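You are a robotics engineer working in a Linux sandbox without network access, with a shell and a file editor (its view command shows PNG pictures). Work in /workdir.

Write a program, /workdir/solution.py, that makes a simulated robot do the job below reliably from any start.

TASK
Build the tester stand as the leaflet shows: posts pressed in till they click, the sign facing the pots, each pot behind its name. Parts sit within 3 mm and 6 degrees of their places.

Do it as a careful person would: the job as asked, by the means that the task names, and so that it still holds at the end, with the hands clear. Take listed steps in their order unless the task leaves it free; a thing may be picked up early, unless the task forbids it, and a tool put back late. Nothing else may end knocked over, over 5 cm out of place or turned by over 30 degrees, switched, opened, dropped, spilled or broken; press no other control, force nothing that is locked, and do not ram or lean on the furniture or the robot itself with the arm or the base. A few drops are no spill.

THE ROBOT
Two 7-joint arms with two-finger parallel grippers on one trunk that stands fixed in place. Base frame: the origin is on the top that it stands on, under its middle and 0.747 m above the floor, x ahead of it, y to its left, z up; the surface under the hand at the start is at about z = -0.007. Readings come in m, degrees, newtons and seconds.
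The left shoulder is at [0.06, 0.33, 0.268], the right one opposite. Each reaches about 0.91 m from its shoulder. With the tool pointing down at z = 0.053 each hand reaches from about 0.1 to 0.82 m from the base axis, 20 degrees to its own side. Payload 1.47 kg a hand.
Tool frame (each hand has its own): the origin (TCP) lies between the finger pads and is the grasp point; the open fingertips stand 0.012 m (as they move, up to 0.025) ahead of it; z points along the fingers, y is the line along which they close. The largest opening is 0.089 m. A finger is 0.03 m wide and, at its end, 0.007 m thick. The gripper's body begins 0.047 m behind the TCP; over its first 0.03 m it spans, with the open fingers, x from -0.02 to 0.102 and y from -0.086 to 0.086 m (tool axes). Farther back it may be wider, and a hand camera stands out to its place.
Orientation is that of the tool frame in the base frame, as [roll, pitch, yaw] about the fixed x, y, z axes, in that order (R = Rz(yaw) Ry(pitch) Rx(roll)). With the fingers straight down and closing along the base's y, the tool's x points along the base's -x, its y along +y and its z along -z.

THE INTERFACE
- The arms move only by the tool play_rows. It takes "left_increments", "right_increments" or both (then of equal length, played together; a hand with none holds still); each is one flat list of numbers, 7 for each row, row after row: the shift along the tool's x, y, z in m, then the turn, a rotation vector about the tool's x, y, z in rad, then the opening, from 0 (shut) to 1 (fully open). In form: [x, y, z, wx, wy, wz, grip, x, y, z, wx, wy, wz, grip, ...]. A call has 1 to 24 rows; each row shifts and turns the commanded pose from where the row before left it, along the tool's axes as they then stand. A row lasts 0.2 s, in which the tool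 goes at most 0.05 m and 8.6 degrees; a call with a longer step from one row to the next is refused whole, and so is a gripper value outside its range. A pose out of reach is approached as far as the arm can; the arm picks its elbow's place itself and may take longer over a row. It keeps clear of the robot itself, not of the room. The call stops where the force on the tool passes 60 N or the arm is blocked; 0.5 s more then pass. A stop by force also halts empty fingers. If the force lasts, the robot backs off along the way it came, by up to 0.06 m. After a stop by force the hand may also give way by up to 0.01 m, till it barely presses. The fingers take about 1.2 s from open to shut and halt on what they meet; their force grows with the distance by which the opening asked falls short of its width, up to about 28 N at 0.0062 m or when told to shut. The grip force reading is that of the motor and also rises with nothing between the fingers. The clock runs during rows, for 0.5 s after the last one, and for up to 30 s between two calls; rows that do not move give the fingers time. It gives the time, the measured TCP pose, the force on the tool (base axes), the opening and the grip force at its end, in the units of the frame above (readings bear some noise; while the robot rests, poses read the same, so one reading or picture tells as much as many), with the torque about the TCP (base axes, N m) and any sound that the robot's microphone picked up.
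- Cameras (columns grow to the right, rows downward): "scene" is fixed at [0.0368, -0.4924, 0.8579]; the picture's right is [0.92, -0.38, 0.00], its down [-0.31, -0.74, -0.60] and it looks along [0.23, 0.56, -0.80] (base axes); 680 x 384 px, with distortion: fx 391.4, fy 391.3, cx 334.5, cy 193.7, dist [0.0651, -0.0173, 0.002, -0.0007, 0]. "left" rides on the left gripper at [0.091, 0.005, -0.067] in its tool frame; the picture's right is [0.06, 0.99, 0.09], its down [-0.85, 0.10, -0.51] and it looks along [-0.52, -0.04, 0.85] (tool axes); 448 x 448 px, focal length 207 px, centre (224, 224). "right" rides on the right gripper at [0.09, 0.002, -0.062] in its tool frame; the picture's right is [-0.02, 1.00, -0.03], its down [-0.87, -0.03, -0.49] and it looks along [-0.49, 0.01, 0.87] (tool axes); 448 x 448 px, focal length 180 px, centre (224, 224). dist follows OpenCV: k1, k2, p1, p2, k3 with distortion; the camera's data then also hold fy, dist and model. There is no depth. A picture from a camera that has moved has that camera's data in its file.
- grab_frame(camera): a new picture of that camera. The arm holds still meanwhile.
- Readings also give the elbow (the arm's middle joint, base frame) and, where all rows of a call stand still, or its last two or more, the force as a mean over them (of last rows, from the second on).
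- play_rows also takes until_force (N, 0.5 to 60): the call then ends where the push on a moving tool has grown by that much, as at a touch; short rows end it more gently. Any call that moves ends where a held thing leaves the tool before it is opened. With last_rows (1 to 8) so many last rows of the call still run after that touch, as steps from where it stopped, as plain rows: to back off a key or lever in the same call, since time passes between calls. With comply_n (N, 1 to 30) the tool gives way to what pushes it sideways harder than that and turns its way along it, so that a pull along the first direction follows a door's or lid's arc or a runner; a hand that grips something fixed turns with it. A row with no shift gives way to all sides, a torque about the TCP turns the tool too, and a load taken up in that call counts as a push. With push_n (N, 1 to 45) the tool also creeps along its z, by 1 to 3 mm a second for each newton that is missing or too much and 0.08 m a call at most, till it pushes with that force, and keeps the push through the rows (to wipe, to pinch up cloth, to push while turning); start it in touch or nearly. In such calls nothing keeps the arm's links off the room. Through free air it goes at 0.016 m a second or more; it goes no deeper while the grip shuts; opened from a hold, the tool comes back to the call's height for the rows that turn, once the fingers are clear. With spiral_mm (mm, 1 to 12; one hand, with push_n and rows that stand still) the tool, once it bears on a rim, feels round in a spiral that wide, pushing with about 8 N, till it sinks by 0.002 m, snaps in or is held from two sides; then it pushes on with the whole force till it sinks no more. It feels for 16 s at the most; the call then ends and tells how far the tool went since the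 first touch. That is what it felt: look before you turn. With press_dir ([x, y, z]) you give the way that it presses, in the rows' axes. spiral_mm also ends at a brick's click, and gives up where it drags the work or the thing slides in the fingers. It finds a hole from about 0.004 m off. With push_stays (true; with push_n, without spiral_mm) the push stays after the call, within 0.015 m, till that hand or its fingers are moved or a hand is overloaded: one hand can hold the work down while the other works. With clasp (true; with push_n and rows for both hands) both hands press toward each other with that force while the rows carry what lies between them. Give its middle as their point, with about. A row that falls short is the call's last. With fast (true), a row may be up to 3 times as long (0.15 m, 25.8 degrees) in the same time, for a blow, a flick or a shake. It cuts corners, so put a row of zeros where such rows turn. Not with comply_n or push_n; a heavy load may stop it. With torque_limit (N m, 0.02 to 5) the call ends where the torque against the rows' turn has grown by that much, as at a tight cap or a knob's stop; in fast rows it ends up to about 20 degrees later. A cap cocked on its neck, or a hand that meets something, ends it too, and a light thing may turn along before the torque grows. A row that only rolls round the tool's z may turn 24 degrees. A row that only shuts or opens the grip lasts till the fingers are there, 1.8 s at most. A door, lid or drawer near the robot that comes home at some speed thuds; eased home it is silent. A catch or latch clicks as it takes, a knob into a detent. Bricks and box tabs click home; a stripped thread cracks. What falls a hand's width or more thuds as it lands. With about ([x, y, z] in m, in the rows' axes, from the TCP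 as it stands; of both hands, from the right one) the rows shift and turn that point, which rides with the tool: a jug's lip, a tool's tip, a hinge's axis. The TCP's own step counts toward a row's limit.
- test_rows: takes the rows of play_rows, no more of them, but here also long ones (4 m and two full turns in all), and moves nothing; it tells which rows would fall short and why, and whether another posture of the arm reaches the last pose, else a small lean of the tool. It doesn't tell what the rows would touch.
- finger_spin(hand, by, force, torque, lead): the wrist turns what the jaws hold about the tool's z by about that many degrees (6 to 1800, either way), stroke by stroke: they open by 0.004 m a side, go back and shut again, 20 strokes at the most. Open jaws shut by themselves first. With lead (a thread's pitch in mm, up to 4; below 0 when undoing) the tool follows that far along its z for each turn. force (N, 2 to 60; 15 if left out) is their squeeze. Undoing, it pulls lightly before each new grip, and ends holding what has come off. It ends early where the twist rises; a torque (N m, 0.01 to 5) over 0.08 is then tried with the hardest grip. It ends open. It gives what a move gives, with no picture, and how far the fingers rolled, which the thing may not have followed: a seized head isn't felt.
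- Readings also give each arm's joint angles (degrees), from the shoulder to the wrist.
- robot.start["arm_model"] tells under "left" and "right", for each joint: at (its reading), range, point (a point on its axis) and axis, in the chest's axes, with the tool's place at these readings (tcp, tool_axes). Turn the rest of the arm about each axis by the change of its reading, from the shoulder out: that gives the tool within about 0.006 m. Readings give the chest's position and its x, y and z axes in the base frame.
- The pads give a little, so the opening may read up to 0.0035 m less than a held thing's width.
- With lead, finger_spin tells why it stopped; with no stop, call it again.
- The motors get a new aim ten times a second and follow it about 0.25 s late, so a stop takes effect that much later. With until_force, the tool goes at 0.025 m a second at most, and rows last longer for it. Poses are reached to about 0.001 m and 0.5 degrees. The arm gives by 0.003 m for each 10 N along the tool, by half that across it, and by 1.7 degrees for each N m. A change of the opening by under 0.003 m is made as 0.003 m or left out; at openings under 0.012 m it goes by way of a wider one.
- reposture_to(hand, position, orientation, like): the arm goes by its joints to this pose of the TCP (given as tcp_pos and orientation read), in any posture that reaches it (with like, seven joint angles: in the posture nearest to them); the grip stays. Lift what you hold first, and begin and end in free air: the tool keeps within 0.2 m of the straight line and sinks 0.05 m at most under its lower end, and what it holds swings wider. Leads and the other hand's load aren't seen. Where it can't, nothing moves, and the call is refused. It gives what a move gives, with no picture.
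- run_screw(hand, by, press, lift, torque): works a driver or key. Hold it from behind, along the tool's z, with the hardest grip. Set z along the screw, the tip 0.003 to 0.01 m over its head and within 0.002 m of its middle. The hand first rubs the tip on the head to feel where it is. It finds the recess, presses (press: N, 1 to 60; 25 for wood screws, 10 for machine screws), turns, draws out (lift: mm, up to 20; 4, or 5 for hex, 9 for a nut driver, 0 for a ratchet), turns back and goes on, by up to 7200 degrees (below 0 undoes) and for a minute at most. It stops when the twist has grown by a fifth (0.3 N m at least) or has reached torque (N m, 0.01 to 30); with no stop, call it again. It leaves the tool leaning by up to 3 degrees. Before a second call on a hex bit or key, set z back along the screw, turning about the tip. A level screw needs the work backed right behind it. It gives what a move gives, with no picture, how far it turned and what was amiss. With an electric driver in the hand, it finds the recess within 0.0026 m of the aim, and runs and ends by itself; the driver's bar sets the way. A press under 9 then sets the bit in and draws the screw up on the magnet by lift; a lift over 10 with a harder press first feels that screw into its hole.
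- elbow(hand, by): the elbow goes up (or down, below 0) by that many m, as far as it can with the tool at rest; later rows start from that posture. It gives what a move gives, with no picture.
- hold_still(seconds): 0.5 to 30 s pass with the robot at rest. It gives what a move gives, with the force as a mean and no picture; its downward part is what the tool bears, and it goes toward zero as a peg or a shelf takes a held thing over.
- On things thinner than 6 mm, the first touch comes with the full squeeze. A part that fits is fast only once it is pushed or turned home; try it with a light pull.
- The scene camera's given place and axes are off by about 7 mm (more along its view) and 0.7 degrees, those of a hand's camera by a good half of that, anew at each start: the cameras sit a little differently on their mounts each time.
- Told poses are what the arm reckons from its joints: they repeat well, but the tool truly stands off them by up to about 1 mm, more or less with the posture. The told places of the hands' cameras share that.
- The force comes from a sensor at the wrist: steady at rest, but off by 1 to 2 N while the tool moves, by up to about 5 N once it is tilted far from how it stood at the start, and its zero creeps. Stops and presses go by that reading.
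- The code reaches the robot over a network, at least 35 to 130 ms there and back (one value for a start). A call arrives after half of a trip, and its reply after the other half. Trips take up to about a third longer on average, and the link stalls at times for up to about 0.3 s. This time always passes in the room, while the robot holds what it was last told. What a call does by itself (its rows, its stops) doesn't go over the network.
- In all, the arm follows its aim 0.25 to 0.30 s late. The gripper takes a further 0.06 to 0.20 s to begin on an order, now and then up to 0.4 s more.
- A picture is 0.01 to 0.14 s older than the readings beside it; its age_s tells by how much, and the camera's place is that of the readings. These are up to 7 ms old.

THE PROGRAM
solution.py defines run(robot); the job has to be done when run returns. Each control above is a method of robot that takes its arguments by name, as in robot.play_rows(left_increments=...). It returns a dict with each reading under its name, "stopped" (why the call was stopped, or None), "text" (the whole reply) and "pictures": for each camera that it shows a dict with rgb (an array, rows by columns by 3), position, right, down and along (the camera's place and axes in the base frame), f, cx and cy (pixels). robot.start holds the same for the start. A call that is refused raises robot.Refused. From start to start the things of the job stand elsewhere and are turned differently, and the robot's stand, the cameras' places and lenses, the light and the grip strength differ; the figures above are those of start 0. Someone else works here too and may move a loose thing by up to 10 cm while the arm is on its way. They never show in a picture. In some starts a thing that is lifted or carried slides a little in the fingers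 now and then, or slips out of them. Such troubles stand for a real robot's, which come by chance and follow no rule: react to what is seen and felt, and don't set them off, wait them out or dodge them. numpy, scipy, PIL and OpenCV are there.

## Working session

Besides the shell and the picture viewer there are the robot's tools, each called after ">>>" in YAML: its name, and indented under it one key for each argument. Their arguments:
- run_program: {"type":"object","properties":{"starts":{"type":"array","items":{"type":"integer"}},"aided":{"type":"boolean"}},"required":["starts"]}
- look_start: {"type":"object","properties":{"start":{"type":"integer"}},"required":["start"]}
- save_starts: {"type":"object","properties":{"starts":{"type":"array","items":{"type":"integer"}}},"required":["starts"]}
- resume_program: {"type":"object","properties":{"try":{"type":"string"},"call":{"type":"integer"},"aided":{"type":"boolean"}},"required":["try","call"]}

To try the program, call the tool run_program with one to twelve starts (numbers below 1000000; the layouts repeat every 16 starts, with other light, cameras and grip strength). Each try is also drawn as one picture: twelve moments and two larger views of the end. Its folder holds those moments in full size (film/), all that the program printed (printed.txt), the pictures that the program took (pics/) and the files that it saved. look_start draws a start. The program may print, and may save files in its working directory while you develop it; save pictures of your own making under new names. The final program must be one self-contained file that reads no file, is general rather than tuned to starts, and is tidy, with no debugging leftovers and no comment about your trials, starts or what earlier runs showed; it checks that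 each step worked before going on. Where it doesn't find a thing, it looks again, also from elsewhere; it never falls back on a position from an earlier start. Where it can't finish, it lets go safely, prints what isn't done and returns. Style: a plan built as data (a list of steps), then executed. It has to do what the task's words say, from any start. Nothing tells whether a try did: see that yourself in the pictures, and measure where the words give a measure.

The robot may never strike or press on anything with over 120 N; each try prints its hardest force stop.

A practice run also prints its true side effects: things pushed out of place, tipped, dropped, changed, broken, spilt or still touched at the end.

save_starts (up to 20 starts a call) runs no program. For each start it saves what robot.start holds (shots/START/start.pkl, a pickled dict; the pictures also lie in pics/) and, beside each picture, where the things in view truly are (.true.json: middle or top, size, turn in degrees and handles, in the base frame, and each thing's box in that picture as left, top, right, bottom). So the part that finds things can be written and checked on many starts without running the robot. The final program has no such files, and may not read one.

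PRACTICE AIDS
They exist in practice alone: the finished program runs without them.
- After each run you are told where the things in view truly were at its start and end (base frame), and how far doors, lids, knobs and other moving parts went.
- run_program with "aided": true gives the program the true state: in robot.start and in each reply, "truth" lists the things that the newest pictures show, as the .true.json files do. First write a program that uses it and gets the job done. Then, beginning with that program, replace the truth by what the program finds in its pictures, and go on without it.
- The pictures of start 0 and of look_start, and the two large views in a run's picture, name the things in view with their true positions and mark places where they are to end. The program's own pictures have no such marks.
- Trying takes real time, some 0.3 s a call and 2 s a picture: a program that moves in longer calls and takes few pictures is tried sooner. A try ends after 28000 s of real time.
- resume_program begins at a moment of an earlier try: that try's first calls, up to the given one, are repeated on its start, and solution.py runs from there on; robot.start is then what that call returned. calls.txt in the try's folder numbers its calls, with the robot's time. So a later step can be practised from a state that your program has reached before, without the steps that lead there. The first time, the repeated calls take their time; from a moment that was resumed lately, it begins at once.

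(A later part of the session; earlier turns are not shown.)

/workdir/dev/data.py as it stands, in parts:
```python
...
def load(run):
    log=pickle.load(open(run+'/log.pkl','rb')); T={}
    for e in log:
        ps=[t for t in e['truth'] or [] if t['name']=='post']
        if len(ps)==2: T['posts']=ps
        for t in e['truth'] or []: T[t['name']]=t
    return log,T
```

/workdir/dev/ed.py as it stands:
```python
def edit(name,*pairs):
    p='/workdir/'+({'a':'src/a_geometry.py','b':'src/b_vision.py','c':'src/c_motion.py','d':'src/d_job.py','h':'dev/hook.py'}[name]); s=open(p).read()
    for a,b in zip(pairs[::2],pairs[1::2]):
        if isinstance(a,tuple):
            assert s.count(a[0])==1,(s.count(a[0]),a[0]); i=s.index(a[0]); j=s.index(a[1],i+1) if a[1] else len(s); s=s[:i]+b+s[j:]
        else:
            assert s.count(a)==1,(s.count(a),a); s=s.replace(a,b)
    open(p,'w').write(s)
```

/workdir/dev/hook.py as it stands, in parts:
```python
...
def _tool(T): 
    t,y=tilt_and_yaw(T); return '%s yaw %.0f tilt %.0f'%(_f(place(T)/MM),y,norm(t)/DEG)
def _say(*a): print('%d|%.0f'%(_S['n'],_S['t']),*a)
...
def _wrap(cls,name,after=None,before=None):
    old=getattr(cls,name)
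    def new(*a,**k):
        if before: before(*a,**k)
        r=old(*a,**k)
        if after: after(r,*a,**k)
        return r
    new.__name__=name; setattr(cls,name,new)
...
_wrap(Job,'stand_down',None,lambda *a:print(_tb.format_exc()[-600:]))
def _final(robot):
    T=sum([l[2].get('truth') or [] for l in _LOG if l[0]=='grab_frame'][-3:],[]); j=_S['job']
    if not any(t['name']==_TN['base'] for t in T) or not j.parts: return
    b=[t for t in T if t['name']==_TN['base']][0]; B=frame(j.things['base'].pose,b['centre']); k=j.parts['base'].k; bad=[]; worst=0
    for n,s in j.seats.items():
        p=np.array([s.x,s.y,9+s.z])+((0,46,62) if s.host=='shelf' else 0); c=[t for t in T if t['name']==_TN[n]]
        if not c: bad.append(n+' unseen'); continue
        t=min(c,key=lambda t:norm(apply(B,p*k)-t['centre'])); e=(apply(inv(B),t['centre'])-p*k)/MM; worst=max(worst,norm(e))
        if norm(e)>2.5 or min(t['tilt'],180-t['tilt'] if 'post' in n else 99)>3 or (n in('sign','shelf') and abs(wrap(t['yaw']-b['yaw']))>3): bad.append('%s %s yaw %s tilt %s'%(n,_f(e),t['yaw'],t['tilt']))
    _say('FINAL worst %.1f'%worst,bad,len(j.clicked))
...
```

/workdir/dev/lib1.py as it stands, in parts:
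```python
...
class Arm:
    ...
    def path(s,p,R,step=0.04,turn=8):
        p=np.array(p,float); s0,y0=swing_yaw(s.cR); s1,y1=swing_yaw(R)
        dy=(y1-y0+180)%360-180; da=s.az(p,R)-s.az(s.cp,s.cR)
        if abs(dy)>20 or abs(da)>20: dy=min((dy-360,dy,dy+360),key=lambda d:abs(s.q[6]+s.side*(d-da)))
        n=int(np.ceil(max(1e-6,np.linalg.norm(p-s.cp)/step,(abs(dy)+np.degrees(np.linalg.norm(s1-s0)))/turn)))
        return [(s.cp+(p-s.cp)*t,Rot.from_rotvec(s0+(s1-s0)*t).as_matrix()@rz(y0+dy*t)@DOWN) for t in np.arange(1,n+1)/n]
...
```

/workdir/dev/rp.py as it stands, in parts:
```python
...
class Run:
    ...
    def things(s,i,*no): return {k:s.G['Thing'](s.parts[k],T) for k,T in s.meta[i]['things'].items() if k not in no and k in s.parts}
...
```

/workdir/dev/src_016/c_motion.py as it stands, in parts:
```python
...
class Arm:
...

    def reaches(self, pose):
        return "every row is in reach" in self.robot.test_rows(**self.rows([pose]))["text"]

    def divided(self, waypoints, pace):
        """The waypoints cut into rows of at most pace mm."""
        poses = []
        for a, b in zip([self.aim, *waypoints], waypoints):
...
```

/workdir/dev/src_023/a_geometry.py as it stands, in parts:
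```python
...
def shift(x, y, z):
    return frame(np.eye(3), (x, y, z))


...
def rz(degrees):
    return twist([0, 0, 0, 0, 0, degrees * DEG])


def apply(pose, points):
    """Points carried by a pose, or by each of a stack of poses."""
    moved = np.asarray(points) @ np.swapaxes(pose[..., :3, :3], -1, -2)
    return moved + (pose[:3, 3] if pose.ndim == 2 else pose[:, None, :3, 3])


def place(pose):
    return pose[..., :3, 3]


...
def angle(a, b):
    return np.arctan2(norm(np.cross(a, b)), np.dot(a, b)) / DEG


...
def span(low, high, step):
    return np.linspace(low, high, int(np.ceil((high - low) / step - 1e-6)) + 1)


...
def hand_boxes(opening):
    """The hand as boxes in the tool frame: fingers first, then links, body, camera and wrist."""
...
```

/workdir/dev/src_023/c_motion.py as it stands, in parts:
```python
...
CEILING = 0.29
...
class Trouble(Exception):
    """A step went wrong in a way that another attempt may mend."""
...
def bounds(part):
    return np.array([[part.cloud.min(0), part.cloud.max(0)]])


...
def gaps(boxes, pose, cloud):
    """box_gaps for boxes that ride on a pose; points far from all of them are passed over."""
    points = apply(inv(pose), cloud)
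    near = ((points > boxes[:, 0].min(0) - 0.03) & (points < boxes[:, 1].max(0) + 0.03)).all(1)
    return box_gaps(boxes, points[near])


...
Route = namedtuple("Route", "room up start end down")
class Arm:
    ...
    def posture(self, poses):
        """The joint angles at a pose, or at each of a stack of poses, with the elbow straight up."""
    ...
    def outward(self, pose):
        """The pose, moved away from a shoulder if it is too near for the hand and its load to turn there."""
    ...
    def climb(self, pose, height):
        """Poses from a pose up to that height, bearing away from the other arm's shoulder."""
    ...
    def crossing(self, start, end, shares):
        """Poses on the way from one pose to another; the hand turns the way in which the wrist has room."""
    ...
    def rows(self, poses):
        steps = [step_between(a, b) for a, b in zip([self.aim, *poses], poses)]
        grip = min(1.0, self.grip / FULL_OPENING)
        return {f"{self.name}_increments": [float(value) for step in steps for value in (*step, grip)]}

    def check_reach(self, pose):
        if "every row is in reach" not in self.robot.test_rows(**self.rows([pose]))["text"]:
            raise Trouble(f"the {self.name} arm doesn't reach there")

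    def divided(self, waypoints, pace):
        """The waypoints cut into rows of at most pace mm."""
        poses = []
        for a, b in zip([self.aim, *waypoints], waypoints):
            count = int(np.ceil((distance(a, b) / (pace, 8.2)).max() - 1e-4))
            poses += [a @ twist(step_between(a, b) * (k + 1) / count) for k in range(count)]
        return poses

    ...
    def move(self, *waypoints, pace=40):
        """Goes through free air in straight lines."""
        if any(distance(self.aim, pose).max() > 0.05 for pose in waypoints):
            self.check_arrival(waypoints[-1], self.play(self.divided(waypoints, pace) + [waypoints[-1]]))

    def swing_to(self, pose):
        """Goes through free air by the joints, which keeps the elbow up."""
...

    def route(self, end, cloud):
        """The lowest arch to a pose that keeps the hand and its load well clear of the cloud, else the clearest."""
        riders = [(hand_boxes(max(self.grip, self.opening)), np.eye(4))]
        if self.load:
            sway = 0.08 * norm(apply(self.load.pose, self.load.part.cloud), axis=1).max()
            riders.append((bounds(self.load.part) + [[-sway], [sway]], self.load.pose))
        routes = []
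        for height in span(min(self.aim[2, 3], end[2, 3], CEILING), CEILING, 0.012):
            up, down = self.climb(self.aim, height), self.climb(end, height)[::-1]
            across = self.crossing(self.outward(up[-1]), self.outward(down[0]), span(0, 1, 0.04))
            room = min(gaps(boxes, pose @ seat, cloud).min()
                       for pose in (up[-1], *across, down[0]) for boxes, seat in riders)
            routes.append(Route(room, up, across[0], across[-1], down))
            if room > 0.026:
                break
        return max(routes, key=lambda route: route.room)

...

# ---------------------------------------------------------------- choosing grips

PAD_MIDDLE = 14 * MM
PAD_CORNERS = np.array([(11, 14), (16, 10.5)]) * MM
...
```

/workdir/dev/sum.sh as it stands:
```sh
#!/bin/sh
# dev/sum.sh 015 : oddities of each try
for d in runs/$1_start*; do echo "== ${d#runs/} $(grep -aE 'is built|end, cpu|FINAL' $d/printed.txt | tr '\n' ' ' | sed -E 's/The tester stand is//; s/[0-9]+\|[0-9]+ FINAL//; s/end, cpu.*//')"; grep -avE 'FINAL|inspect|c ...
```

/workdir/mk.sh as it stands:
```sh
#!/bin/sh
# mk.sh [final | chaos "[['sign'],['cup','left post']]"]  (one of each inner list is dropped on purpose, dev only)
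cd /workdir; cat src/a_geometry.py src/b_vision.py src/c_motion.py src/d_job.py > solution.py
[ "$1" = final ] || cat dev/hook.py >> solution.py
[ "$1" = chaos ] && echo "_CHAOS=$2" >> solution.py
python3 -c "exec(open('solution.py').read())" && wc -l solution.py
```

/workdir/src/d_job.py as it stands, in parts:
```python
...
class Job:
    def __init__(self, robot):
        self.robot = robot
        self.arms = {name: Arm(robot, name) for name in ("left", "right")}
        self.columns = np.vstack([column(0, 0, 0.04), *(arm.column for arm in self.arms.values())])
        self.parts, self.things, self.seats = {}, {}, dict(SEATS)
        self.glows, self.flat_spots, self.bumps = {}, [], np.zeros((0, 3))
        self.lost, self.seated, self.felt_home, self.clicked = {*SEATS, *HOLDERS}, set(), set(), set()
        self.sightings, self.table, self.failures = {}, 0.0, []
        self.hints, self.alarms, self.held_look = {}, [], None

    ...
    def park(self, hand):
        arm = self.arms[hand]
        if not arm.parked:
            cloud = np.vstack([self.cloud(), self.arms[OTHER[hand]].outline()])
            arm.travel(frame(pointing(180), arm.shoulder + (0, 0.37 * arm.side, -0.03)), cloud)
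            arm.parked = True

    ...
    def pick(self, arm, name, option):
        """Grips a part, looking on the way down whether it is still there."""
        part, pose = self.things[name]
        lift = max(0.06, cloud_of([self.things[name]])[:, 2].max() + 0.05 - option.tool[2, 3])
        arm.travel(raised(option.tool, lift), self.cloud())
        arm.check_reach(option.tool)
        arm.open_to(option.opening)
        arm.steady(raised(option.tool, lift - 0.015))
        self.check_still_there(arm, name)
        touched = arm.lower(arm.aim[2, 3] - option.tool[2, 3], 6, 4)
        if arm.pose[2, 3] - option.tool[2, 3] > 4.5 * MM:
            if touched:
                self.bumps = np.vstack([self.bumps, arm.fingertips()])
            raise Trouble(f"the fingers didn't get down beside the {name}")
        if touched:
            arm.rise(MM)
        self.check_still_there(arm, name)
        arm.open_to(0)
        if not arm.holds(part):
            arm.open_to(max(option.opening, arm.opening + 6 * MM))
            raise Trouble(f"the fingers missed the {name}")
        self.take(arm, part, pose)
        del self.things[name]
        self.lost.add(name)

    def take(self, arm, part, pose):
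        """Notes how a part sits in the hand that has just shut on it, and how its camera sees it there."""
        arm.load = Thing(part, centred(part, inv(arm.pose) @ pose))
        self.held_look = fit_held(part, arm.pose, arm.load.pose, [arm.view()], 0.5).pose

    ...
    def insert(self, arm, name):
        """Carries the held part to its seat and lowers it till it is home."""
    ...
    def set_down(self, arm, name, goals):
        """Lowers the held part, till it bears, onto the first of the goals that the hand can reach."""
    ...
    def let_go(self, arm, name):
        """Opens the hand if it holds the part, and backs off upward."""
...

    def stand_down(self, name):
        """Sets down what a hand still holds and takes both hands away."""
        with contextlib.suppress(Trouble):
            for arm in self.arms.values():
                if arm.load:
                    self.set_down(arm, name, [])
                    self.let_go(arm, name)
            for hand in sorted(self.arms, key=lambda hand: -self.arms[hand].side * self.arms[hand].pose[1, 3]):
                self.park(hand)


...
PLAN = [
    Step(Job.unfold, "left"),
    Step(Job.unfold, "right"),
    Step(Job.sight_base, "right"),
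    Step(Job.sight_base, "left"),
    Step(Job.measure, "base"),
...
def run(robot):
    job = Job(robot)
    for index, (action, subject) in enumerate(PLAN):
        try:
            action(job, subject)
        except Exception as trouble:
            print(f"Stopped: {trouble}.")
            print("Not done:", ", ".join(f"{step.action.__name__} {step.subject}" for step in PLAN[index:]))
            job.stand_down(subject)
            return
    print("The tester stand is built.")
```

```bash
cd /workdir && export OPENBLAS_NUM_THREADS=1 && python3 - <<'E'
import sys; sys.path.insert(0,'dev')
from ed import edit
edit('c',
'''    def check_reach(self, pose):
        if "every row is in reach" not in self.robot.test_rows(**self.rows([pose]))["text"]:
''','''    def reaches(self, pose):
        return "every row is in reach" in self.robot.test_rows(**self.rows([pose]))["text"]

    def check_reach(self, pose):
        if not self.reaches(pose):
''',
('    def route(self, end, cloud):','\n\n# ---------------------------------------------------------------- choosing'),
'''    def room(self, poses, cloud):
        """The least gap between the cloud and the hand or its load, over the poses."""
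        riders = [(hand_boxes(max(self.grip, self.opening)), np.eye(4))]
        if self.load:
            sway = 0.08 * norm(apply(self.load.pose, self.load.part.cloud), axis=1).max()
            riders.append((bounds(self.load.part) + [[-sway], [sway]], self.load.pose))
        return min(gaps(boxes, pose @ seat, cloud).min() for pose in poses for boxes, seat in riders)

    def route(self, end, cloud):
        """The lowest arch to a pose that keeps the hand and its load well clear of the cloud, else the clearest."""
        routes = []
        for height in span(min(self.aim[2, 3], end[2, 3], CEILING), CEILING, 0.012):
            up, down = self.climb(self.aim, height), self.climb(end, height)[::-1]
            across = self.crossing(self.outward(up[-1]), self.outward(down[0]), span(0, 1, 0.04))
            routes.append(Route(self.room((up[-1], *across, down[0]), cloud), up, across[0], across[-1], down))
            if routes[-1].room > 0.026:
                break
        return max(routes, key=lambda route: route.room)

    def withdraw(self, cloud):
        """Takes the hand a little way out of a tight spot, toward where the arm moves most freely."""
        easy, needed = self.shoulder + (0.35, 0, 0), min(0.01, self.room([self.aim], cloud))
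        ways = [shift(*apply(rz(a), (0.04, 0, rise))) @ self.aim for a in range(0, 360, 30) for rise in (0.03, 0)]
        for pose in sorted(ways, key=lambda pose: norm(place(pose) - easy)):
            if self.room(self.divided([pose], 10), cloud) >= needed and self.reaches(pose):
                return self.move(pose, pace=15)
        raise Trouble(f"the {self.name} arm finds no way out")

    def set_out(self, end, cloud):
        """Climbs to the start of a route to the pose; where the arm can't, it withdraws and plans anew."""
        for _ in range(4):
            route = self.route(end, cloud)
            try:
                self.move(*route.up, route.start, pace=30)
                return route
            except Trouble:
                self.withdraw(cloud)
        raise Trouble(f"the {self.name} arm doesn't get clear")

    def travel(self, end, cloud):
        self.parked = False
        _, _, a, b, down = self.set_out(end, cloud)
        roll = abs(self.posture(a).roll - self.posture(b).roll)
        legs = max(1, norm(place(b) - place(a)) / 0.14, angle(a[:3, 2], b[:3, 2]) / 25, roll / 50 if self.load else 0)
        for pose in self.crossing(a, b, span(0, 1, 1 / legs)[1:]):
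            self.swing_to(pose)
        self.move(*down, pace=30)
''')
edit('d',
"self.hints, self.alarms, self.held_look = {}, [], None","self.hints, self.alarms, self.carried, self.held_look = {}, [], None, None",
"""        self.take(arm, part, pose)
        del self.things[name]
""","""        self.carried = name
        self.take(arm, part, pose)
        del self.things[name]
""",
('    def stand_down(self, name):','\n\nStep = '),
'''    def stand_down(self):
        """Sets down what a hand still holds and takes both hands away."""
        with contextlib.suppress(Trouble):
            for arm in self.arms.values():
                if arm.load:
                    self.set_down(arm, self.carried, [])
                    self.let_go(arm, self.carried)
            for hand in sorted(self.arms, key=lambda hand: -self.arms[hand].side * self.arms[hand].pose[1, 3]):
                self.park(hand)

    def perform(self, step):
        """Carries out a step of the plan, and begins it afresh once if it fails; tells whether it is done."""
        for _ in range(2):
            try:
                step.action(self, step.subject)
                return True
            except Exception as trouble:
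                print(f"Broke off: {trouble}.")
                self.stand_down()
                self.failures, self.bumps = [], np.zeros((0, 3))
        return False
''',
('    for index, (action, subject) in enumerate(PLAN):','    print("The tester stand is built.")'),
'''    for index, step in enumerate(PLAN):
        if not job.perform(step):
            print("Not done:", ", ".join(f"{action.__name__} {subject}" for action, subject in PLAN[index:]))
            return
''')
edit('h',"def _final(robot):","_wrap(Arm,'withdraw',lambda r,a,c:_say('  WITHDREW',a.name,_tool(a.pose)))\ndef _final(robot):")
E
./mk.sh chaos "[['cup','lemongrass pot'],['turmeric pot','vanilla pot']]"; awk 'length>120' src/*.py
```

```text
2042 solution.py
```

>>> run_program:
  starts: [105,104,100,106,101,107,108,111]
  aided: true

```text
start 105: the program ran to its end; ended at 990 s after 643 calls; force stops 0; side effects: none; picture: runs/026_start105/film.png
truly, at the start (base frame, m): top shelf middle [0.216, 0.446, 0.016], turned -86.0 degrees; sign middle [0.317, 0.388, 0.038], turned 94.0 degrees; spatula cup middle [0.275, -0.242, 0.02], turned 105.0 degrees; lemongrass tester middle [0.355, -0.252, 0.018], turned 87.0 degrees; turmeric tester middle [0.267, -0.096, 0.018], turned -147.0 degrees; vanilla tester middle [0.247, -0.179, 0.018], turned -25.0 degrees; post middle [0.357, -0.139, 0.033], turned 112.0 degrees; post middle [0.363, -0.173, 0.038], turned -67.0 degrees; tester stand leaflet middle [0.528, 0.108, 0.134], turned -89.0 degrees; tester pot tray middle [0.305, -0.174, 0.004], turned -90.0 degrees; card pack middle [0.632, -0.186, 0.011], turned -96.0 degrees; ribbon reel middle [0.592, -0.303, 0.007], turned -34.0 degrees; tester stand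 base middle [0.247, 0.076, 0.002], turned -86.0 degrees; twine spool middle [0.604, -0.411, 0.035], turned -105.0 degrees; tester board tray middle [0.259, 0.384, 0.003], turned -86.0 degrees
truly, at the end (base frame, m): top shelf middle [0.292, 0.079, 0.065], turned -86.0 degrees; sign middle [0.29, 0.108, 0.097], turned -86.0 degrees; spatula cup middle [0.296, 0.029, 0.072], turned 24.0 degrees; lemongrass tester middle [0.217, 0.147, 0.019], turned -105.0 degrees; turmeric tester middle [0.223, 0.075, 0.019], turned -79.0 degrees; vanilla tester middle [0.229, 0.003, 0.019], turned 100.0 degrees; post middle [0.298, -0.012, 0.035], turned 129.0 degrees; post middle [0.286, 0.171, 0.035], turned -101.0 degrees; tester board tray middle [0.258, 0.384, 0.003], turned -86.0 degrees
                                                                                                                                                                                                                                                                                                                                                                                                                                                                                                                                                                                                                                                                                                                                                                                                                                                                                                                                                                                                                                                                                                                                                                                                                                                                                                                                                                                                                                                                                                                                                                                                                                                                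                                                                                                                                                                                                                                                                                                                                                                                                                                                                                                                                                                                                                                                                                                                                                                                                                                                                                                                                  .

start 104: the program ran to its end; ended at 549 s after 347 calls; force stops 0; side effects: none; picture: runs/026_start104/film.png
truly, at the start (base frame, m): top shelf middle [0.223, 0.44, 0.014], turned 155.0 degrees; sign middle [0.383, 0.392, 0.043], turned 85.0 degrees; spatula cup middle [0.221, -0.097, 0.025], turned 116.0 degrees; lemongrass tester middle [0.23, -0.248, 0.022], turned 25.0 degrees; turmeric tester middle [0.235, -0.171, 0.022], turned 123.0 degrees; vanilla tester middle [0.333, -0.227, 0.022], turned 76.0 degrees; post middle [0.351, -0.107, 0.043], turned 27.0 degrees; post middle [0.347, -0.172, 0.043], turned -93.0 degrees; tester stand leaflet middle [0.54, 0.083, 0.141], turned -94.0 degrees; tester stand base middle [0.269, 0.101, 0.006], turned -93.0 degrees; tester pot tray middle [0.287, -0.169, 0.008], turned -93.0 degrees; tester board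 tray middle [0.323, 0.397, 0.006], turned -95.0 degrees; card pack middle [0.618, -0.234, 0.013], turned -119.0 degrees; ribbon reel middle [0.567, -0.336, 0.01], turned -95.0 degrees; mailer bundle middle [0.639, 0.47, 0.019], turned -93.0 degrees
truly, at the end (base frame, m): top shelf middle [0.315, 0.098, 0.072], turned -93.0 degrees; sign middle [0.314, 0.128, 0.105], turned -93.0 degrees; spatula cup middle [0.218, -0.112, 0.024], turned 146.0 degrees; lemongrass tester middle [0.229, -0.248, 0.022], turned 25.0 degrees; turmeric tester middle [0.235, -0.172, 0.022], turned 123.0 degrees; post middle [0.31, 0.003, 0.04], turned 47.0 degrees; post middle [0.32, 0.194, 0.04], turned -60.0 degrees
                                                                                                                                                                                                                                                                                                                                                                                                                                                                                                                                                                                                                                                                                                                                                                                                                                                                                                                                                                                                                                                                                                                                                                                                                                                                                                                                                                                                                                                                                                                                                                                                                                                                                                                                                    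                                                                                                                                                                                                                                                                                                                                                                                                                                                                                                                                                                                                                                                                                                                                                                                                                                              .

start 100: the program ran to its end; ended at 936 s after 637 calls; force stops 0; side effects: none; picture: runs/026_start100/film.png
truly, at the start (base frame, m): top shelf middle [0.184, 0.501, 0.013], turned -163.0 degrees; sign middle [0.336, 0.459, 0.041], turned 90.0 degrees; spatula cup middle [0.31, -0.2, 0.021], turned 38.0 degrees; lemongrass tester middle [0.226, -0.128, 0.018], turned -162.0 degrees; turmeric tester middle [0.223, -0.069, 0.018], turned -102.0 degrees; vanilla tester middle [0.208, -0.22, 0.018], turned 159.0 degrees; post middle [0.33, -0.066, 0.041], turned -93.0 degrees; post middle [0.326, -0.135, 0.041], turned -93.0 degrees; tester stand leaflet middle [0.523, 0.158, 0.12], turned -89.0 degrees; mailer bundle middle [0.589, 0.541, 0.012], turned -109.0 degrees; tester board tray middle [0.272, 0.46, 0.002], turned -90.0 degrees; tester pot tray middle [0.262, -0.132, 0.003], turned -93.0 degrees; card pack middle [0.588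, -0.146, 0.009], turned -63.0 degrees; tester stand base middle [0.242, 0.142, 0.001], turned -91.0 degrees; ribbon reel middle [0.56, -0.277, 0.006], turned -120.0 degrees
truly, at the end (base frame, m): top shelf middle [0.291, 0.14, 0.071], turned -91.0 degrees; sign middle [0.292, 0.172, 0.106], turned -91.0 degrees; spatula cup middle [0.29, 0.084, 0.08], turned -68.0 degrees; turmeric tester middle [0.223, -0.069, 0.018], turned -102.0 degrees; vanilla tester middle [0.208, -0.22, 0.018], turned 159.0 degrees; post middle [0.29, 0.04, 0.038], turned -75.0 degrees; post middle [0.293, 0.243, 0.038], turned -59.0 degrees; tester board tray middle [0.272, 0.46, 0.002], turned -90.0 degrees
                                                                                                                                                                                                                                                                                                                                                                                                                                                                                                                                                                                                                                                                                                                                                                                                                                                                                                                                                                                                                                                                                                                                                                                                                                                                                                                                                                                                                                                                                                                                                                                                                                                                                                                                                              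                                                                                                                                                                                                                                                                                                                                                                                                                                                                                                                                                                                                                                                                                                                                                                                                                                    .

start 106: the program ran to its end; ended at 694 s after 473 calls; force stops 0; side effects: tester green was dropped, not set down; picture: runs/026_start106/film.png
truly, at the start (base frame, m): top shelf middle [0.157, 0.533, 0.014], turned -34.0 degrees; sign middle [0.29, 0.491, 0.039], turned 95.0 degrees; spatula cup middle [0.238, -0.008, 0.02], turned -18.0 degrees; lemongrass tester middle [0.253, -0.156, 0.017], turned 105.0 degrees; turmeric tester middle [0.233, -0.088, 0.017], turned -58.0 degrees; vanilla tester middle [0.368, -0.112, 0.017], turned -105.0 degrees; post middle [0.349, -0.018, 0.008], turned 105.0 degrees; post middle [0.352, -0.058, 0.039], turned -80.0 degrees; tester board tray middle [0.227, 0.485, 0.001], turned -85.0 degrees; tester stand leaflet middle [0.514, 0.25, 0.131], turned -85.0 degrees; tester pot tray middle [0.29, -0.069, 0.002], turned -80.0 degrees; tester stand base middle [0.234, 0.198, 0.0], turned -85.0 degrees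; mailer bundle middle [0.56, 0.629, 0.013], turned -83.0 degrees; card pack middle [0.629, -0.049, 0.007], turned -77.0 degrees; ribbon reel middle [0.593, -0.18, 0.004], turned -31.0 degrees
truly, at the end (base frame, m): top shelf middle [0.28, 0.198, 0.069], turned -85.0 degrees; sign middle [0.277, 0.23, 0.104], turned -85.0 degrees; spatula cup middle [0.285, 0.144, 0.076], turned -107.0 degrees; lemongrass tester middle [0.346, 0.235, 0.012], turned 121.0 degrees; turmeric tester middle [0.233, -0.088, 0.017], turned -58.0 degrees; vanilla tester middle [0.368, -0.112, 0.017], turned -105.0 degrees; post middle [0.289, 0.098, 0.036], turned 145.0 degrees; tester board tray middle [0.227, 0.485, 0.001], turned -85.0 degrees
                                                                                                                                                                                                                                                                                                                                                                                                                                                                                                                                                                                                                                                                                                                                                                                                                                                                                                                                                                                                                                                                                                                                                                                                                                                                                                                                                                                                                                                                                                                                                                                                                                                                                                                        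                                                                                                                                                                                                                                                                                                                                                                                                                                                                                                                                                                                                                                                                                                                                                                                                                                                                          .

start 101: the program ran to its end; ended at 951 s after 658 calls; force stops 0; side effects: none; picture: runs/026_start101/film.png
truly, at the start (base frame, m): top shelf middle [0.199, 0.371, 0.018], turned -93.0 degrees; sign middle [0.305, 0.366, 0.04], turned 87.0 degrees; spatula cup middle [0.158, -0.23, 0.023], turned 149.0 degrees; lemongrass tester middle [0.17, -0.109, 0.02], turned 128.0 degrees; turmeric tester middle [0.183, -0.178, 0.02], turned -149.0 degrees; vanilla tester middle [0.275, -0.237, 0.02], turned -175.0 degrees; post middle [0.281, -0.129, 0.036], turned -157.0 degrees; post middle [0.274, -0.167, 0.04], turned -21.0 degrees; ribbon reel middle [0.512, -0.343, 0.01], turned -92.0 degrees; card pack middle [0.547, -0.204, 0.012], turned -130.0 degrees; twine spool middle [0.554, -0.447, 0.042], turned -112.0 degrees; tester stand leaflet middle [0.49, 0.09, 0.124], turned -86.0 degrees; tester stand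 base middle [0.213, 0.083, 0.005], turned -93.0 degrees; tester pot tray middle [0.216, -0.165, 0.006], turned -92.0 degrees; tester board tray middle [0.247, 0.369, 0.005], turned -93.0 degrees
truly, at the end (base frame, m): top shelf middle [0.258, 0.081, 0.067], turned -93.0 degrees; sign middle [0.26, 0.11, 0.099], turned -93.0 degrees; spatula cup middle [0.256, 0.03, 0.074], turned 43.0 degrees; lemongrass tester middle [0.191, 0.157, 0.021], turned -129.0 degrees; post middle [0.253, -0.01, 0.038], turned -135.0 degrees; post middle [0.262, 0.172, 0.038], turned -29.0 degrees
                                                                                                                                                                                                                                                                                                                                                                                                                                                                                                                                                                                                                                                                                                                                                                                                                                                                                                                                                                                                                                                                                                                                                                                                                                                                                                                                                                                                                                                                                                                                                                                                                                                                                                                                                                                                                                                                             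                                                                                                                                                                                                                                                                                                                                                                                                                                                                                                                                                                                                                                                                                                                     .

start 107: the program ran to its end; ended at 676 s after 485 calls; force stops 0; side effects: tester orange was dropped, not set down; picture: runs/026_start107/film.png
truly, at the start (base frame, m): top shelf middle [0.211, 0.341, 0.021], turned 110.0 degrees; sign middle [0.31, 0.289, 0.044], turned 95.0 degrees; spatula cup middle [0.197, -0.229, 0.026], turned -2.0 degrees; lemongrass tester middle [0.223, -0.381, 0.023], turned 2.0 degrees; turmeric tester middle [0.196, -0.308, 0.023], turned -57.0 degrees; vanilla tester middle [0.333, -0.367, 0.023], turned -168.0 degrees; post middle [0.317, -0.23, 0.044], turned -87.0 degrees; post middle [0.32, -0.296, 0.044], turned 133.0 degrees; tester stand leaflet middle [0.498, -0.01, 0.142], turned -92.0 degrees; tester stand base middle [0.224, -0.025, 0.007], turned -89.0 degrees; ribbon reel middle [0.522, -0.408, 0.012], turned -106.0 degrees; tester pot tray middle [0.26, -0.298, 0.008], turned -87.0 degrees; twine spool middle [0.639, -0.505, 0.043], turned -65.0 degrees; card pack middle [0.604, -0.313, 0.015], turned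 -96.0 degrees
truly, at the end (base frame, m): top shelf middle [0.27, -0.024, 0.073], turned -89.0 degrees; sign middle [0.269, 0.006, 0.106], turned -88.0 degrees; spatula cup middle [0.271, -0.076, 0.079], turned -97.0 degrees; lemongrass tester middle [0.195, 0.051, 0.024], turned 125.0 degrees; turmeric tester middle [0.198, -0.026, 0.024], turned 69.0 degrees; vanilla tester middle [0.199, -0.102, 0.024], turned 37.0 degrees; post middle [0.267, 0.072, 0.041], turned -75.0 degrees; post middle [0.272, -0.119, 0.041], turned 129.0 degrees
                                                                                                                                                                                                                                                                                                                                                                                                                                                                                                                                                                                                                                                                                                                                                                                                                                                                                                                                                                                                                                                                                                                                                                                                                                                                                                                                                                                                                                                                                                                                                                                                                                                                                                                                                                                                                                                                                                                       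                                                                                                                                                                                                                                                                                                                                                                                                                                                                                                                                                                                                                                                                           .

start 108: the program ran to its end; ended at 1064 s after 693 calls; force stops 0; side effects: none; picture: runs/026_start108/film.png
truly, at the start (base frame, m): top shelf middle [0.268, 0.36, 0.013], turned 103.0 degrees; sign middle [0.391, 0.283, 0.034], turned 86.0 degrees; spatula cup middle [0.253, -0.175, 0.017], turned 135.0 degrees; lemongrass tester middle [0.264, -0.257, 0.015], turned -104.0 degrees; turmeric tester middle [0.256, -0.315, 0.015], turned 49.0 degrees; vanilla tester middle [0.319, -0.334, 0.015], turned 145.0 degrees; post middle [0.334, -0.219, 0.029], turned -56.0 degrees; post middle [0.375, -0.248, 0.009], turned -161.0 degrees; tester stand leaflet middle [0.538, -0.013, 0.125], turned -93.0 degrees; tester pot tray middle [0.295, -0.256, 0.001], turned -98.0 degrees; ribbon reel middle [0.59, -0.441, 0.005], turned -56.0 degrees; card pack middle [0.645, -0.339, 0.008], turned -130.0 degrees; tester stand base middle [0.284, -0.008, 0.0], turned -93.0 degrees; twine spool middle [0.66, -0.522, 0.031], turned -75.0 degrees; tester board tray middle [0.335, 0.286, 0.0], turned -94.0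 degrees
truly, at the end (base frame, m): top shelf middle [0.325, -0.01, 0.06], turned -93.0 degrees; sign middle [0.326, 0.018, 0.091], turned -93.0 degrees; turmeric tester middle [0.258, -0.006, 0.016], turned 18.0 degrees; vanilla tester middle [0.255, -0.076, 0.016], turned -48.0 degrees
                                                                                                                                                                                                                                                                                                                                                                                                                                                                                                                                                                                                                                                                                                                                                                                                                                                                                                                                                                                                                                                                                                                                                                                                                                                                                                                                                                                                                                                                                                                                                                                                                                                                                                                                                                                                                                                                                                                                                                                                                                                                                                                                                                                       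                                                                                                                                                                                                                                                                                                                                                                                                           .

start 111: the program ran to its end; ended at 1102 s after 748 calls; force stops 0; side effects: none; picture: runs/026_start111/film.png
truly, at the start (base frame, m): top shelf middle [0.198, 0.251, 0.015], turned -88.0 degrees; sign middle [0.336, 0.241, 0.038], turned 86.0 degrees; spatula cup middle [0.268, -0.378, 0.019], turned 92.0 degrees; lemongrass tester middle [0.23, -0.314, 0.017], turned 53.0 degrees; turmeric tester middle [0.218, -0.244, 0.017], turned 174.0 degrees; vanilla tester middle [0.341, -0.351, 0.017], turned 64.0 degrees; post middle [0.342, -0.229, 0.039], turned 111.0 degrees; post middle [0.348, -0.298, 0.039], turned -85.0 degrees; tester stand leaflet middle [0.511, -0.035, 0.126], turned -86.0 degrees; tester stand base middle [0.242, -0.034, 0.0], turned -88.0 degrees; tester pot tray middle [0.284, -0.303, 0.001], turned -85.0 degrees; ribbon reel middle [0.566, -0.425, 0.005], turned -68.0 degrees; twine spool middle [0.626, -0.532, 0.036], turned -92.0 degrees; card pack middle [0.629, -0.314, 0.007], turned -95.0 degrees; tester board tray middle [0.251, 0.253, 0.0], turned -88.0 degrees
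truly, at the end (base frame, m): top shelf middle [0.29, -0.033, 0.069], turned -88.0 degrees; sign middle [0.29, -0.001, 0.104], turned -88.0 degrees; spatula cup middle [0.293, -0.088, 0.076], turned -122.0 degrees; lemongrass tester middle [0.212, 0.044, 0.018], turned -151.0 degrees; turmeric tester middle [0.214, -0.034, 0.018], turned -52.0 degrees; vanilla tester middle [0.217, -0.115, 0.018], turned -103.0 degrees; post middle [0.287, 0.068, 0.036], turned 126.0 degrees; post middle [0.294, -0.133, 0.036], turned -103.0 degrees
                                                                                                                                                                                                                                                                                                                                                                                                                                                                                                                                                                                                                                                                                                                                                                                                                                                                                                                                                                                                                                                                                                                                                                                                                                                                                                                                                                                                                                                                                                                                                                                                                                                                                                                                                                                                                                                                                                                                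                                                                                                                                                                                                                                                                                                                                                                                                                                                                                                                                                                                                                                                                  .
```

```bash
cd /workdir; dev/sum.sh 026 24 | grep -avE '^ +(File|raise|step\.|~|\^|self\.|arm)|^Traceback|^[a-z_.]*Trouble'
```

```text
== 026_start100 633|936 
165|232   hold v40+1 slid [1.1 -1.8 1.8] 1.6 ERR [2.1 2.1 1.2] ttilt 2 mytilt 1.2
325|450   hold v75+0 slid [0.0 0.0 0.0] 0.0 ERR [0.3 2.1 -0.4] ttilt 0 mytilt 0.2
361|505 CHAOS drop lemongrass pot [212.6 190.9 183.9] yaw 30 tilt 16
362|507   heard thud
the lemongrass pot slipped out; looking again
412|585 REFUSED reposture_to 
415|588 REFUSED reposture_to 
the right arm stopped: it fell short; looking from there
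Broke off: the lemongrass pot was not found.
    r=old(*a,**k)
    r=old(*a,**k)
<run_path>.Trouble: the lemongrass pot was not found
547|800 REFUSED reposture_to 
550|802 REFUSED reposture_to 
the right arm stopped: it fell short; looking from there
== 026_start101  built.  worst 1.9 [] 2 657|951 
143|190   hold v38+0 slid [0.0 0.0 0.0] 0.0 ERR [-0.6 -1.0 2.2] ttilt 0 mytilt 0.1
342|469 CHAOS drop lemongrass pot [180.6 24.9 161.5] yaw -47 tilt 6
343|470   heard thud
the lemongrass pot slipped out; looking again
416|597 REFUSED reposture_to 
the right arm stopped: it fell short; looking from there
481|711  choose left [181.9 8.9 47.5] yaw 105 tilt 26 cost 4.6 open 47 STOPOVER [169.4 -108.5 19.7] yaw 0.0 tilt 0.0
the lemongrass pot seems to have moved; looking again
579|846 CHAOS drop turmeric pot [188.0 84.8 72.8] yaw -3 tilt 8
dropped; looking again
== 026_start104  worst 425.1 ['sign [0.0 -2.7 0.4] yaw -93.0 tilt 5', 'cup [161.9 -86.8 -54.0] yaw 146.0 tilt 96', 'lemongrass pot [425.0 3.4 -1.1] yaw 25.0 tilt 0', 'turmeric pot [273.3 5.6 -1.1] yaw 123.0 tilt 0', 'vanilla pot [248.0 106.2 -1.1] yaw 76.0 tilt 0'] 2 347|549 
301|449 CHAOS drop cup [267.8 -27.0 230.6] yaw -64 tilt 7
302|450   heard thud
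the cup slipped out; looking again
Broke off: no way was found to grip the cup.
 line 1898, in perform
    r=old(*a,**k)
    r=old(*a,**k)
<run_path>.Trouble: no way was found to grip the cup
Broke off: no way was found to grip the cup.
 line 1898, in perform
== 026_start105  built.  worst 1.4 [] 2 643|990 
the cup seems to have moved; looking again
308|436   LOST cup v71
327|466 CHAOS drop cup [302.2 -47.2 218.0] yaw 133 tilt 5
328|467   heard thud
the cup slipped out; looking again
 (right hand): the arm was blocked (hand on something outside); looking again
372|561  choose right [529.5 -310.4 34.5] yaw 154 tilt 22 cost 0.8 open 53 STOPOVER [315.5 -196.5 19.3] yaw 0.0 tilt 0.0
the fingers didn't get down beside the cup; looking again
387|600  choose right [522.9 -307.4 38.3] yaw 155 tilt 8 cost 3.1 open 43 STOPOVER [315.5 -196.5 18.3] yaw 0.0 tilt 90.0
412|654  choose right [336.9 -194.8 40.3] yaw 176 tilt 33 cost 4.1 open 43 STOPOVER [275.6 -242.2 19.1] yaw 0.0 tilt 0.0
Broke off: the cup is not in its place.
    r=old(*a,**k)
<run_path>.Trouble: the cup is not in its place
609|939 CHAOS drop vanilla pot [226.4 2.5 70.3] yaw -16 tilt 16
dropped; looking again
== 026_start106  worst 281.1 ['lemongrass pot [47.6 144.5 -6.6] yaw 121.0 tilt 180', 'turmeric pot [281.1 4.9 -0.3] yaw -58.0 tilt 0', 'vanilla pot [237.3 137.4 -1.0] yaw -105.0 tilt 0'] 2 471|694 
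122|170  choose right [378.3 -11.5 29.2] yaw 11 tilt 0 cost 1.6 open 39 STOPOVER [277.0 200.8 18.9] yaw 0.0 tilt 90.0
165|260 REFUSED reposture_to 
166|262 REFUSED reposture_to 
253|373   hold v57+1 slid [3.0 -0.0 -0.2] 0.2 ERR [0.9 -3.2 -2.0] ttilt 0 mytilt 0.1
310|450   hold v69+1 slid [0.3 -0.0 -3.8] 0.4 ERR [-0.1 -0.3 -2.1] ttilt 0 mytilt 0.4
403|590 CHAOS drop lemongrass pot [278.1 229.7 232.9] yaw 75 tilt 24
the lemongrass pot slipped out; looking again
Broke off: no way was found to grip the lemongrass pot.
 in perform
    r=old(*a,**k)
    r=old(*a,**k)
<run_path>.Trouble: no way was found to grip the lemongrass pot
== 026_start107  built.  worst 1.3 [] 2 485|676 
335|465 CHAOS drop lemongrass pot [215.5 -62.9 221.2] yaw -63 tilt 8
336|466   heard thud
the lemongrass pot slipped out; looking again
410|573 CHAOS drop turmeric pot [192.9 -22.4 209.3] yaw -38 tilt 24
411|574   heard thud
the turmeric pot slipped out; looking again
== 026_start108  built.  worst 1.1 [] 2 689|1064 
72|91 survey right missing ['right post']
315|441 CHAOS drop lemongrass pot [276.2 -142.4 194.1] yaw -61 tilt 14
316|442   heard thud
the lemongrass pot slipped out; looking again
392|549 CHAOS drop turmeric pot [284.8 -209.5 170.4] yaw -119 tilt 6
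393|551   heard thud
the turmeric pot slipped out; looking again
412|588  choose right [230.9 -177.6 32.7] yaw -81 tilt 10 cost 0.4 open 56 STOPOVER [255.9 -314.4 16.2] yaw 0.0 tilt 90.0
463|704 REFUSED reposture_to 
the turmeric pot can't be set down as it is held; looking again
516|798 REFUSED reposture_to 
the turmeric pot can't be set down as it is held; looking again
549|877  choose left [273.1 -309.9 31.0] yaw 177 tilt 27 cost 2.1 open 56 STOPOVER [263.1 -257.3 13.5] yaw 0.0 tilt 0.0
581|918 REFUSED reposture_to 
582|921 REFUSED reposture_to 
Broke off: the left arm stopped: it fell short.
080, in swing_to
== 026_start111  built.  worst 1.1 [] 2 748|1102 
255|349   WITHDREW left [356.5 276.1 216.4] yaw -94 tilt 1
the sign slipped out; looking again
381|522 CHAOS drop cup [293.4 -186.6 233.5] yaw 125 tilt 14
382|523   heard thud
the cup slipped out; looking again
439|627  choose right [390.8 -169.3 38.7] yaw 46 tilt 4 cost 2.4 open 57 STOPOVER [268.5 -378.8 16.9] yaw 0.0 tilt 90.0
the cup can't be set down as it is held
491|739  choose right [395.0 -157.8 28.4] yaw 49 tilt 25 cost 6.6 open 51 STOPOVER [268.5 -378.8 16.9] yaw 0.0 tilt 90.0
the cup can't be set down as it is held; looking again
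671|998 CHAOS drop turmeric pot [211.7 -35.3 71.5] yaw -18 tilt 16
dropped; looking again
719|1062   hold v157+0 slid [0.0 0.0 0.0] 0.0 ERR [-0.3 -0.3 -2.1] ttilt 0 mytilt 0.1
```

```bash
cd /workdir && export OPENBLAS_NUM_THREADS=1 && cat dev/slips.py; cat dev/rp.py; timeout 500 python3 dev/slips.py 0 2>&1 | cut -c1-200 | tail -50
```

```text
import sys; sys.path.insert(0,'dev')
from rp import *
for d in runs(sys.argv[1]):
    st,log=pickle.load(open(d+'/log.pkl','rb')); M=pickle.load(open(d+'/meta.pkl','rb'))
    for i,(k,kw,rep) in enumerate(log):
        if isinstance(rep,str) or 'left the tool' not in str(rep.get('stopped')): continue
        m=[m for m in M if m['i']<i][-1]; h=m['hand']; t0=[l[2]['t'] for l in log[:m['i']] if 't' in l[2] and not isinstance(l[2],str)][-1]
        print(d[5:],m['name'],k,'dt %.1f'%(rep['t']-t0),'moved',(np.array(rep[h+'_tcp_pos'])-m['tool'][:3,3])*1e3,'open %.1f'%(rep[h+'_opening']*1e3),rep.get('heard'))
# from rp import *; G=replay(run[,code]) -> namespace after the replay (G['_VIEWS'], G['_S']['job'])
import pickle,cv2,numpy as np,io,contextlib,glob,os
np.set_printoptions(precision=1,suppress=True,linewidth=220)
class End(BaseException): pass
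class Fake:
    class Refused(Exception): pass
    def __init__(s,run,upto=1e9):
        s.start,s.log=pickle.load(open(run+'/log.pkl','rb')); s.i=0; s.replay=True; s.upto=upto
    def __getattr__(s,k):
        def call(**kw):
            if s.i>=min(len(s.log),s.upto) or s.log[s.i][0]!=k: raise End((s.i,k))
            rep=s.log[s.i][2]; s.i+=1
            if isinstance(rep,str): raise s.Refused(rep)
            if rep.get('pictures'): rep={**rep,'pictures':{c:{**p,'rgb':cv2.imdecode(p['rgb'],1)} for c,p in rep['pictures'].items()}}
            return rep
        return call
def R(n): return n if '/' in n else glob.glob('runs/'+n.replace('_','_start'))[0]
def code(extra=''):
    G={'__name__':'sol'}; exec(''.join(open('src/'+f).read() for f in sorted(os.listdir('src')) if f.endswith('.py'))+extra,G); return G
def replay(run,upto=1e9,new=False,quiet=True):
    run=R(run); G={'__name__':'sol'}; exec(open('solution.py' if new else run+'/solution.py').read().split('# ======== dev hook')[0]+(open('dev/hook.py').read() if new or '_slim' not in open(run+'/solution.py').read() else open(run+'/solution.py').read().split('# ======== dev hook')[1]),G)
    with contextlib.redirect_stdout(io.StringIO()) if quiet else contextlib.nullcontext():
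        try: G['run'](Fake(run,upto))
        except End as e: print('replay ended',e)
    return G
def draw(G,v,things,sc=1.,crop=None,size=200,plain=False):
    im=cv2.resize((255*(v.image[...,::-1]/255)**.75).astype(np.uint8),None,fx=sc,fy=sc,interpolation=cv2.INTER_CUBIC)
    things=[t for t in (things.values() if isinstance(things,dict) else things) if hasattr(t[0],'edges')]
    for t in [] if plain else things:
        part,T=t; E,_=G['edges_in_view'](part,T,v,[o for o in things if o is not t])
        if len(E)<3: continue
        m=v.match(T,E,2)
        for p,a,b in zip(v.pixels(G['apply'](T,E[:,:3])),m.weight,m.offset):
            cv2.circle(im,tuple(int(round(q)) for q in (p+.5)*sc-.5),1 if sc>1.3 else 0,(0,255,0) if a>.5 and abs(b)<1.1 else (0,0,255),-1)
    if crop is not None:
        c=np.clip((v.pixels(np.array(crop))*sc).astype(int),size,im.shape[0]-size); im=im[c[1]-size:c[1]+size,c[0]-size:c[0]+size]
    return np.ascontiguousarray(im)
def sheet(ims,cols=3,out='v/a.png'):
    ims=list(ims); ims+=[0*ims[0]]*(-len(ims)%cols); cv2.imwrite(out,np.vstack([np.hstack(ims[i:i+cols]) for i in range(0,len(ims),cols)]))
def calls(run,a,b):
    st,log=pickle.load(open(R(run)+'/log.pkl','rb'))
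    for i,(k,kw,rep) in list(enumerate([l for l in log if not isinstance(l[2],str)],1))[a-1:b]:
        h=kw.get('hand') or kw.get('camera') or [x for x in kw if 'incr' in x][0].split('_')[0]
        if h+'_tcp_pos' not in rep: print(i,k,h,rep['text'][:150] if k=='test_rows' else ''); continue
        print(i,k[:4],h[0],len(kw.get(h+'_increments',[]))//7,{a:b for a,b in kw.items() if 'incr' not in a and a not in('position','orientation','like','press_dir')} or '','t',rep['t'],np.array(rep[h+'_tcp_pos'])*1e3,np.array(rep[h+'_orientation']),'F',rep[h+'_contact_force'],'o %.1f'%(rep[h+'_opening']*1e3),'q',np.round(rep[h+'_joint angles']).astype(int),(rep['stopped'] or '')[:60])
def disk_views(G,run,hand):
    "views of one hand rebuilt from pics/ (open fingers assumed), calibrated on the first seven"
    import json
    fs=sorted(glob.glob(R(run)+'/pics/*_%s.png'%hand),key=lambda f:int(os.path.basename(f).split('_')[0]))[1:]
    vs=[]
    for f in fs:
        p=json.load(open(f[:-3]+'json')); p['rgb']=cv2.imread(f)[...,::-1]
        cam=G['frame'](G['Rotation'].from_matrix(np.c_[p['right'],p['down'],p['along']]).as_matrix(),p['position'])
        M=G['frame'](G['Rotation'].from_matrix(np.c_[[0,1,0],[-.866,0,-.5],[-.5,0,.866]]).as_matrix(),(.09,0,-.065))
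        vs.append(G['View'](p,cam@np.linalg.inv(M),.0887,np.eye(4)))
    s=list(G['refit_sightings']([(v,G['find_base'](v,G['Base'](1),.011,G['span'](.84,1.16,.02))) for v in vs[:7]])); c=G['solve_mount'](s)
    for v in vs: v.remount(c.mount)
    return vs,c
class Run:
    "Run(G,'015_1'): .meta[i] (hand,tool,things,load,name,truth), .view(i), .parts, .things(i)"
    def __init__(s,G,run):
        s.G=G; s.dir=R(run); s.start,s.log=pickle.load(open(s.dir+'/log.pkl','rb')); s.meta=pickle.load(open(s.dir+'/meta.pkl','rb'))
        for m in s.meta: m['truth']=s.log[m['i']][2].get('truth')
        k=s.scale=s.meta[-1]['scale']; s.table=s.meta[-1]['table']; g=lambda n:G[n]
        s.parts={'base':g('Base')(k),'shelf':g('Shelf')(k),'sign':g('Sign')(k),'lemongrass pot':g('Pot')(k,g('GREEN')),'cup':g('Cup')(k,g('GREY')),**dict.fromkeys(g('WARM_POTS'),g('Pot')(k,g('ORANGE_BROWN'))),**dict.fromkeys(g('POSTS'),g('Post')(k,g('DARK_BROWN'))),**dict.fromkeys(g('HOLDERS'),g('Holder')(k))}
    def view(s,i):
        m=s.meta[i]; p=s.log[m['i']][2]['pictures'][m['hand']]
        return s.G['View']({**p,'rgb':cv2.imdecode(p['rgb'],1)},m['tool'],m['opening'],m['mount'])
    def things(s,i,*no): return {k:s.G['Thing'](s.parts[k],T) for k,T in s.meta[i]['things'].items() if k not in no and k in s.parts}
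    def true(s,i,name,near):
        TN={'left post':'post','right post':'post','shelf':'top shelf','cup':'spatula cup','base':'tester stand base'}
        c=[t for t in s.meta[i]['truth'] or [] if t['name']==TN.get(name,name.replace(' pot',' tester'))]
        return min(c,key=lambda t:np.linalg.norm(near-t['centre'])) if c else None
def runs(pat): return sorted(os.path.dirname(f) for f in glob.glob('runs/%s*/meta.pkl'%pat))
def carries(r):
    "(name, first view, last own view before any correction, side view or None, true slide in the tool frame mm, true tilt - believed tilt)"
    G=r.G; M=r.meta; inv=np.linalg.inv
    for i,m in enumerate(M):
        if m['load'] is not None and M[i-1]['load'] is None and M[i-1]['hand']==m['hand']:
            j=i
            while j+1<len(M) and M[j+1]['load'] is not None and M[j+1]['hand']==m['hand'] and j<i+2: j+=1
            if j==i: continue
            t=[r.true(k,m['name'],(M[k]['tool']@m['load'])[:3,3]) for k in (i,j)]
            if None in t: continue
            d=G['apply'](inv(M[j]['tool']),t[1]['centre'])-G['apply'](inv(m['tool']),t[0]['centre'])
            yield m['name'],i,j,(j+1 if j+1<len(M) and M[j+1]['hand']!=m['hand'] else None),d*1e3,min(t[1]['tilt'],180-t[1]['tilt'])
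def job_at(G,r,i):
    "a Job in the state of view i (leaflet from the truth)"
    g=lambda n:G[n]; j=g('Job')(Fake(r.dir)); j.robot.log=None; j.parts=r.parts; j.table=r.table; j.things=r.things(i); j.lost=set(j.parts)-set(j.things)
    t=next(t for m in r.meta[:20] for t in m['truth'] or [] if 'leaflet' in t['name'])
    T=g('shift')(*t['centre'][:2],r.table)@g('rz')(t['yaw'])@g('shift')(0,-t['size'][1]/2,0)
    j.things['leaflet']=g('Thing')(g('Obstacle')(g('leaflet_points')(g('span')(-.6,.6,.04),g('span')(0,1,.04))-(0,.01,0)),T)
    for n,x in zip(('lemongrass pot','turmeric pot','vanilla pot'),(-75,0,75)): j.seats[n]=j.seats[n]._replace(x=x)
    j.flat_spots=[g('place')(g('raised')(t.pose,-t.part.half)) for k,t in r.things(20).items() if 'pot' in k or k=='cup']
    m=r.meta[i]
    for h,a in j.arms.items(): a.aim=a.pose=g('frame')(g('pointing')(180),a.shoulder+(0,.37*a.side,-.03)); a.parked=True
    a=j.arms[m['hand']]; a.aim=a.pose=m['tool']; a.opening=a.grip=m['opening']
    if m['load'] is not None: a.load=g('Thing')(r.parts[m['name']],m['load']); a.grip=0
    j.use=lambda h:j.arms[h]
    return j
012_start13 shelf play_rows dt 1.6 moved [21.5 -5.8 84.3] open 23.9 None
015_start10 shelf play_rows dt 2.2 moved [  3.6  12.  116.7] open 22.4 None
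015_start12 sign play_rows dt 1.6 moved [-0.2  0.2 96. ] open 0.0 None
015_start9 turmeric pot reposture_to dt 7.5 moved [-49.  172.2 117.5] open 16.0 thud
016_start26 shelf play_rows dt 1.9 moved [  0.9   3.2 103.3] open 11.7 None
016_start33 shelf play_rows dt 1.9 moved [  0.4   0.5 101.3] open 14.0 None
016_start39 shelf reposture_to dt 5.3 moved [  57.  -228.1   93.6] open 27.6 None
016_start5 left post reposture_to dt 6.0 moved [-10.2 294.9  95.9] open 0.0 thud
017_start8 sign play_rows dt 14.1 moved [ -26.5 -436.8  260.5] open 58.8 thud
019_start42 left post play_rows dt 1.4 moved [ 0.2 -0.1 46.8] open 0.0 None
019_start49 sign play_rows dt 1.7 moved [-1.  -0.5 93.2] open 0.0 None
019_start52 lemongrass pot play_rows dt 8.8 moved [-11.6 336.4  49. ] open 27.5 None
020_start66 shelf play_rows dt 2.4 moved [ 18.6  35.3 115.8] open 22.0 thud
020_start66 vanilla pot play_rows dt 2.3 moved [ -0.5  -1.  116.6] open 33.1 None
021_start72 shelf play_rows dt 2.4 moved [ 15.8   9.  151. ] open 14.4 thud
021_start72 turmeric pot play_rows dt 7.9 moved [  6.1 270.8  29.4] open 19.2 None
021_start73 turmeric pot play_rows dt 2.4 moved [  0.8   0.4 113.9] open 5.5 None
021_start73 turmeric pot play_rows dt 6.9 moved [-42.3 171.6  36. ] open 16.8 thud
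021_start75 shelf play_rows dt 1.7 moved [  1.5   0.7 117.2] open 18.3 None
021_start80 left post reposture_to dt 5.6 moved [-80.9 278.9  47.7] open 0.0 None
022_start94 sign play_rows dt 1.6 moved [ -0.6  -0.6 106.9] open 0.0 None
023_start99 shelf play_rows dt 2.0 moved [  0.8   1.6 116. ] open 19.5 None
026_start111 sign play_rows dt 1.7 moved [ -0.5  -0.2 117.5] open 0.0 None
```

```bash
cd /workdir && python3 - <<'E'
import cv2,numpy as np
ims=[cv2.imread(f'runs/026_start{s}/film.png')[618:982,0:640] for s in (100,104,106)]
f=cv2.imread('runs/026_start100/film.png')[408:592,0:1280]
ims.append(np.vstack([f[:182,:640],f[:182,640:]]))
cv2.imwrite('v/a.png',np.vstack([np.hstack(ims[:2]),np.hstack(ims[2:])]))
E
```

```text
(no output)
```

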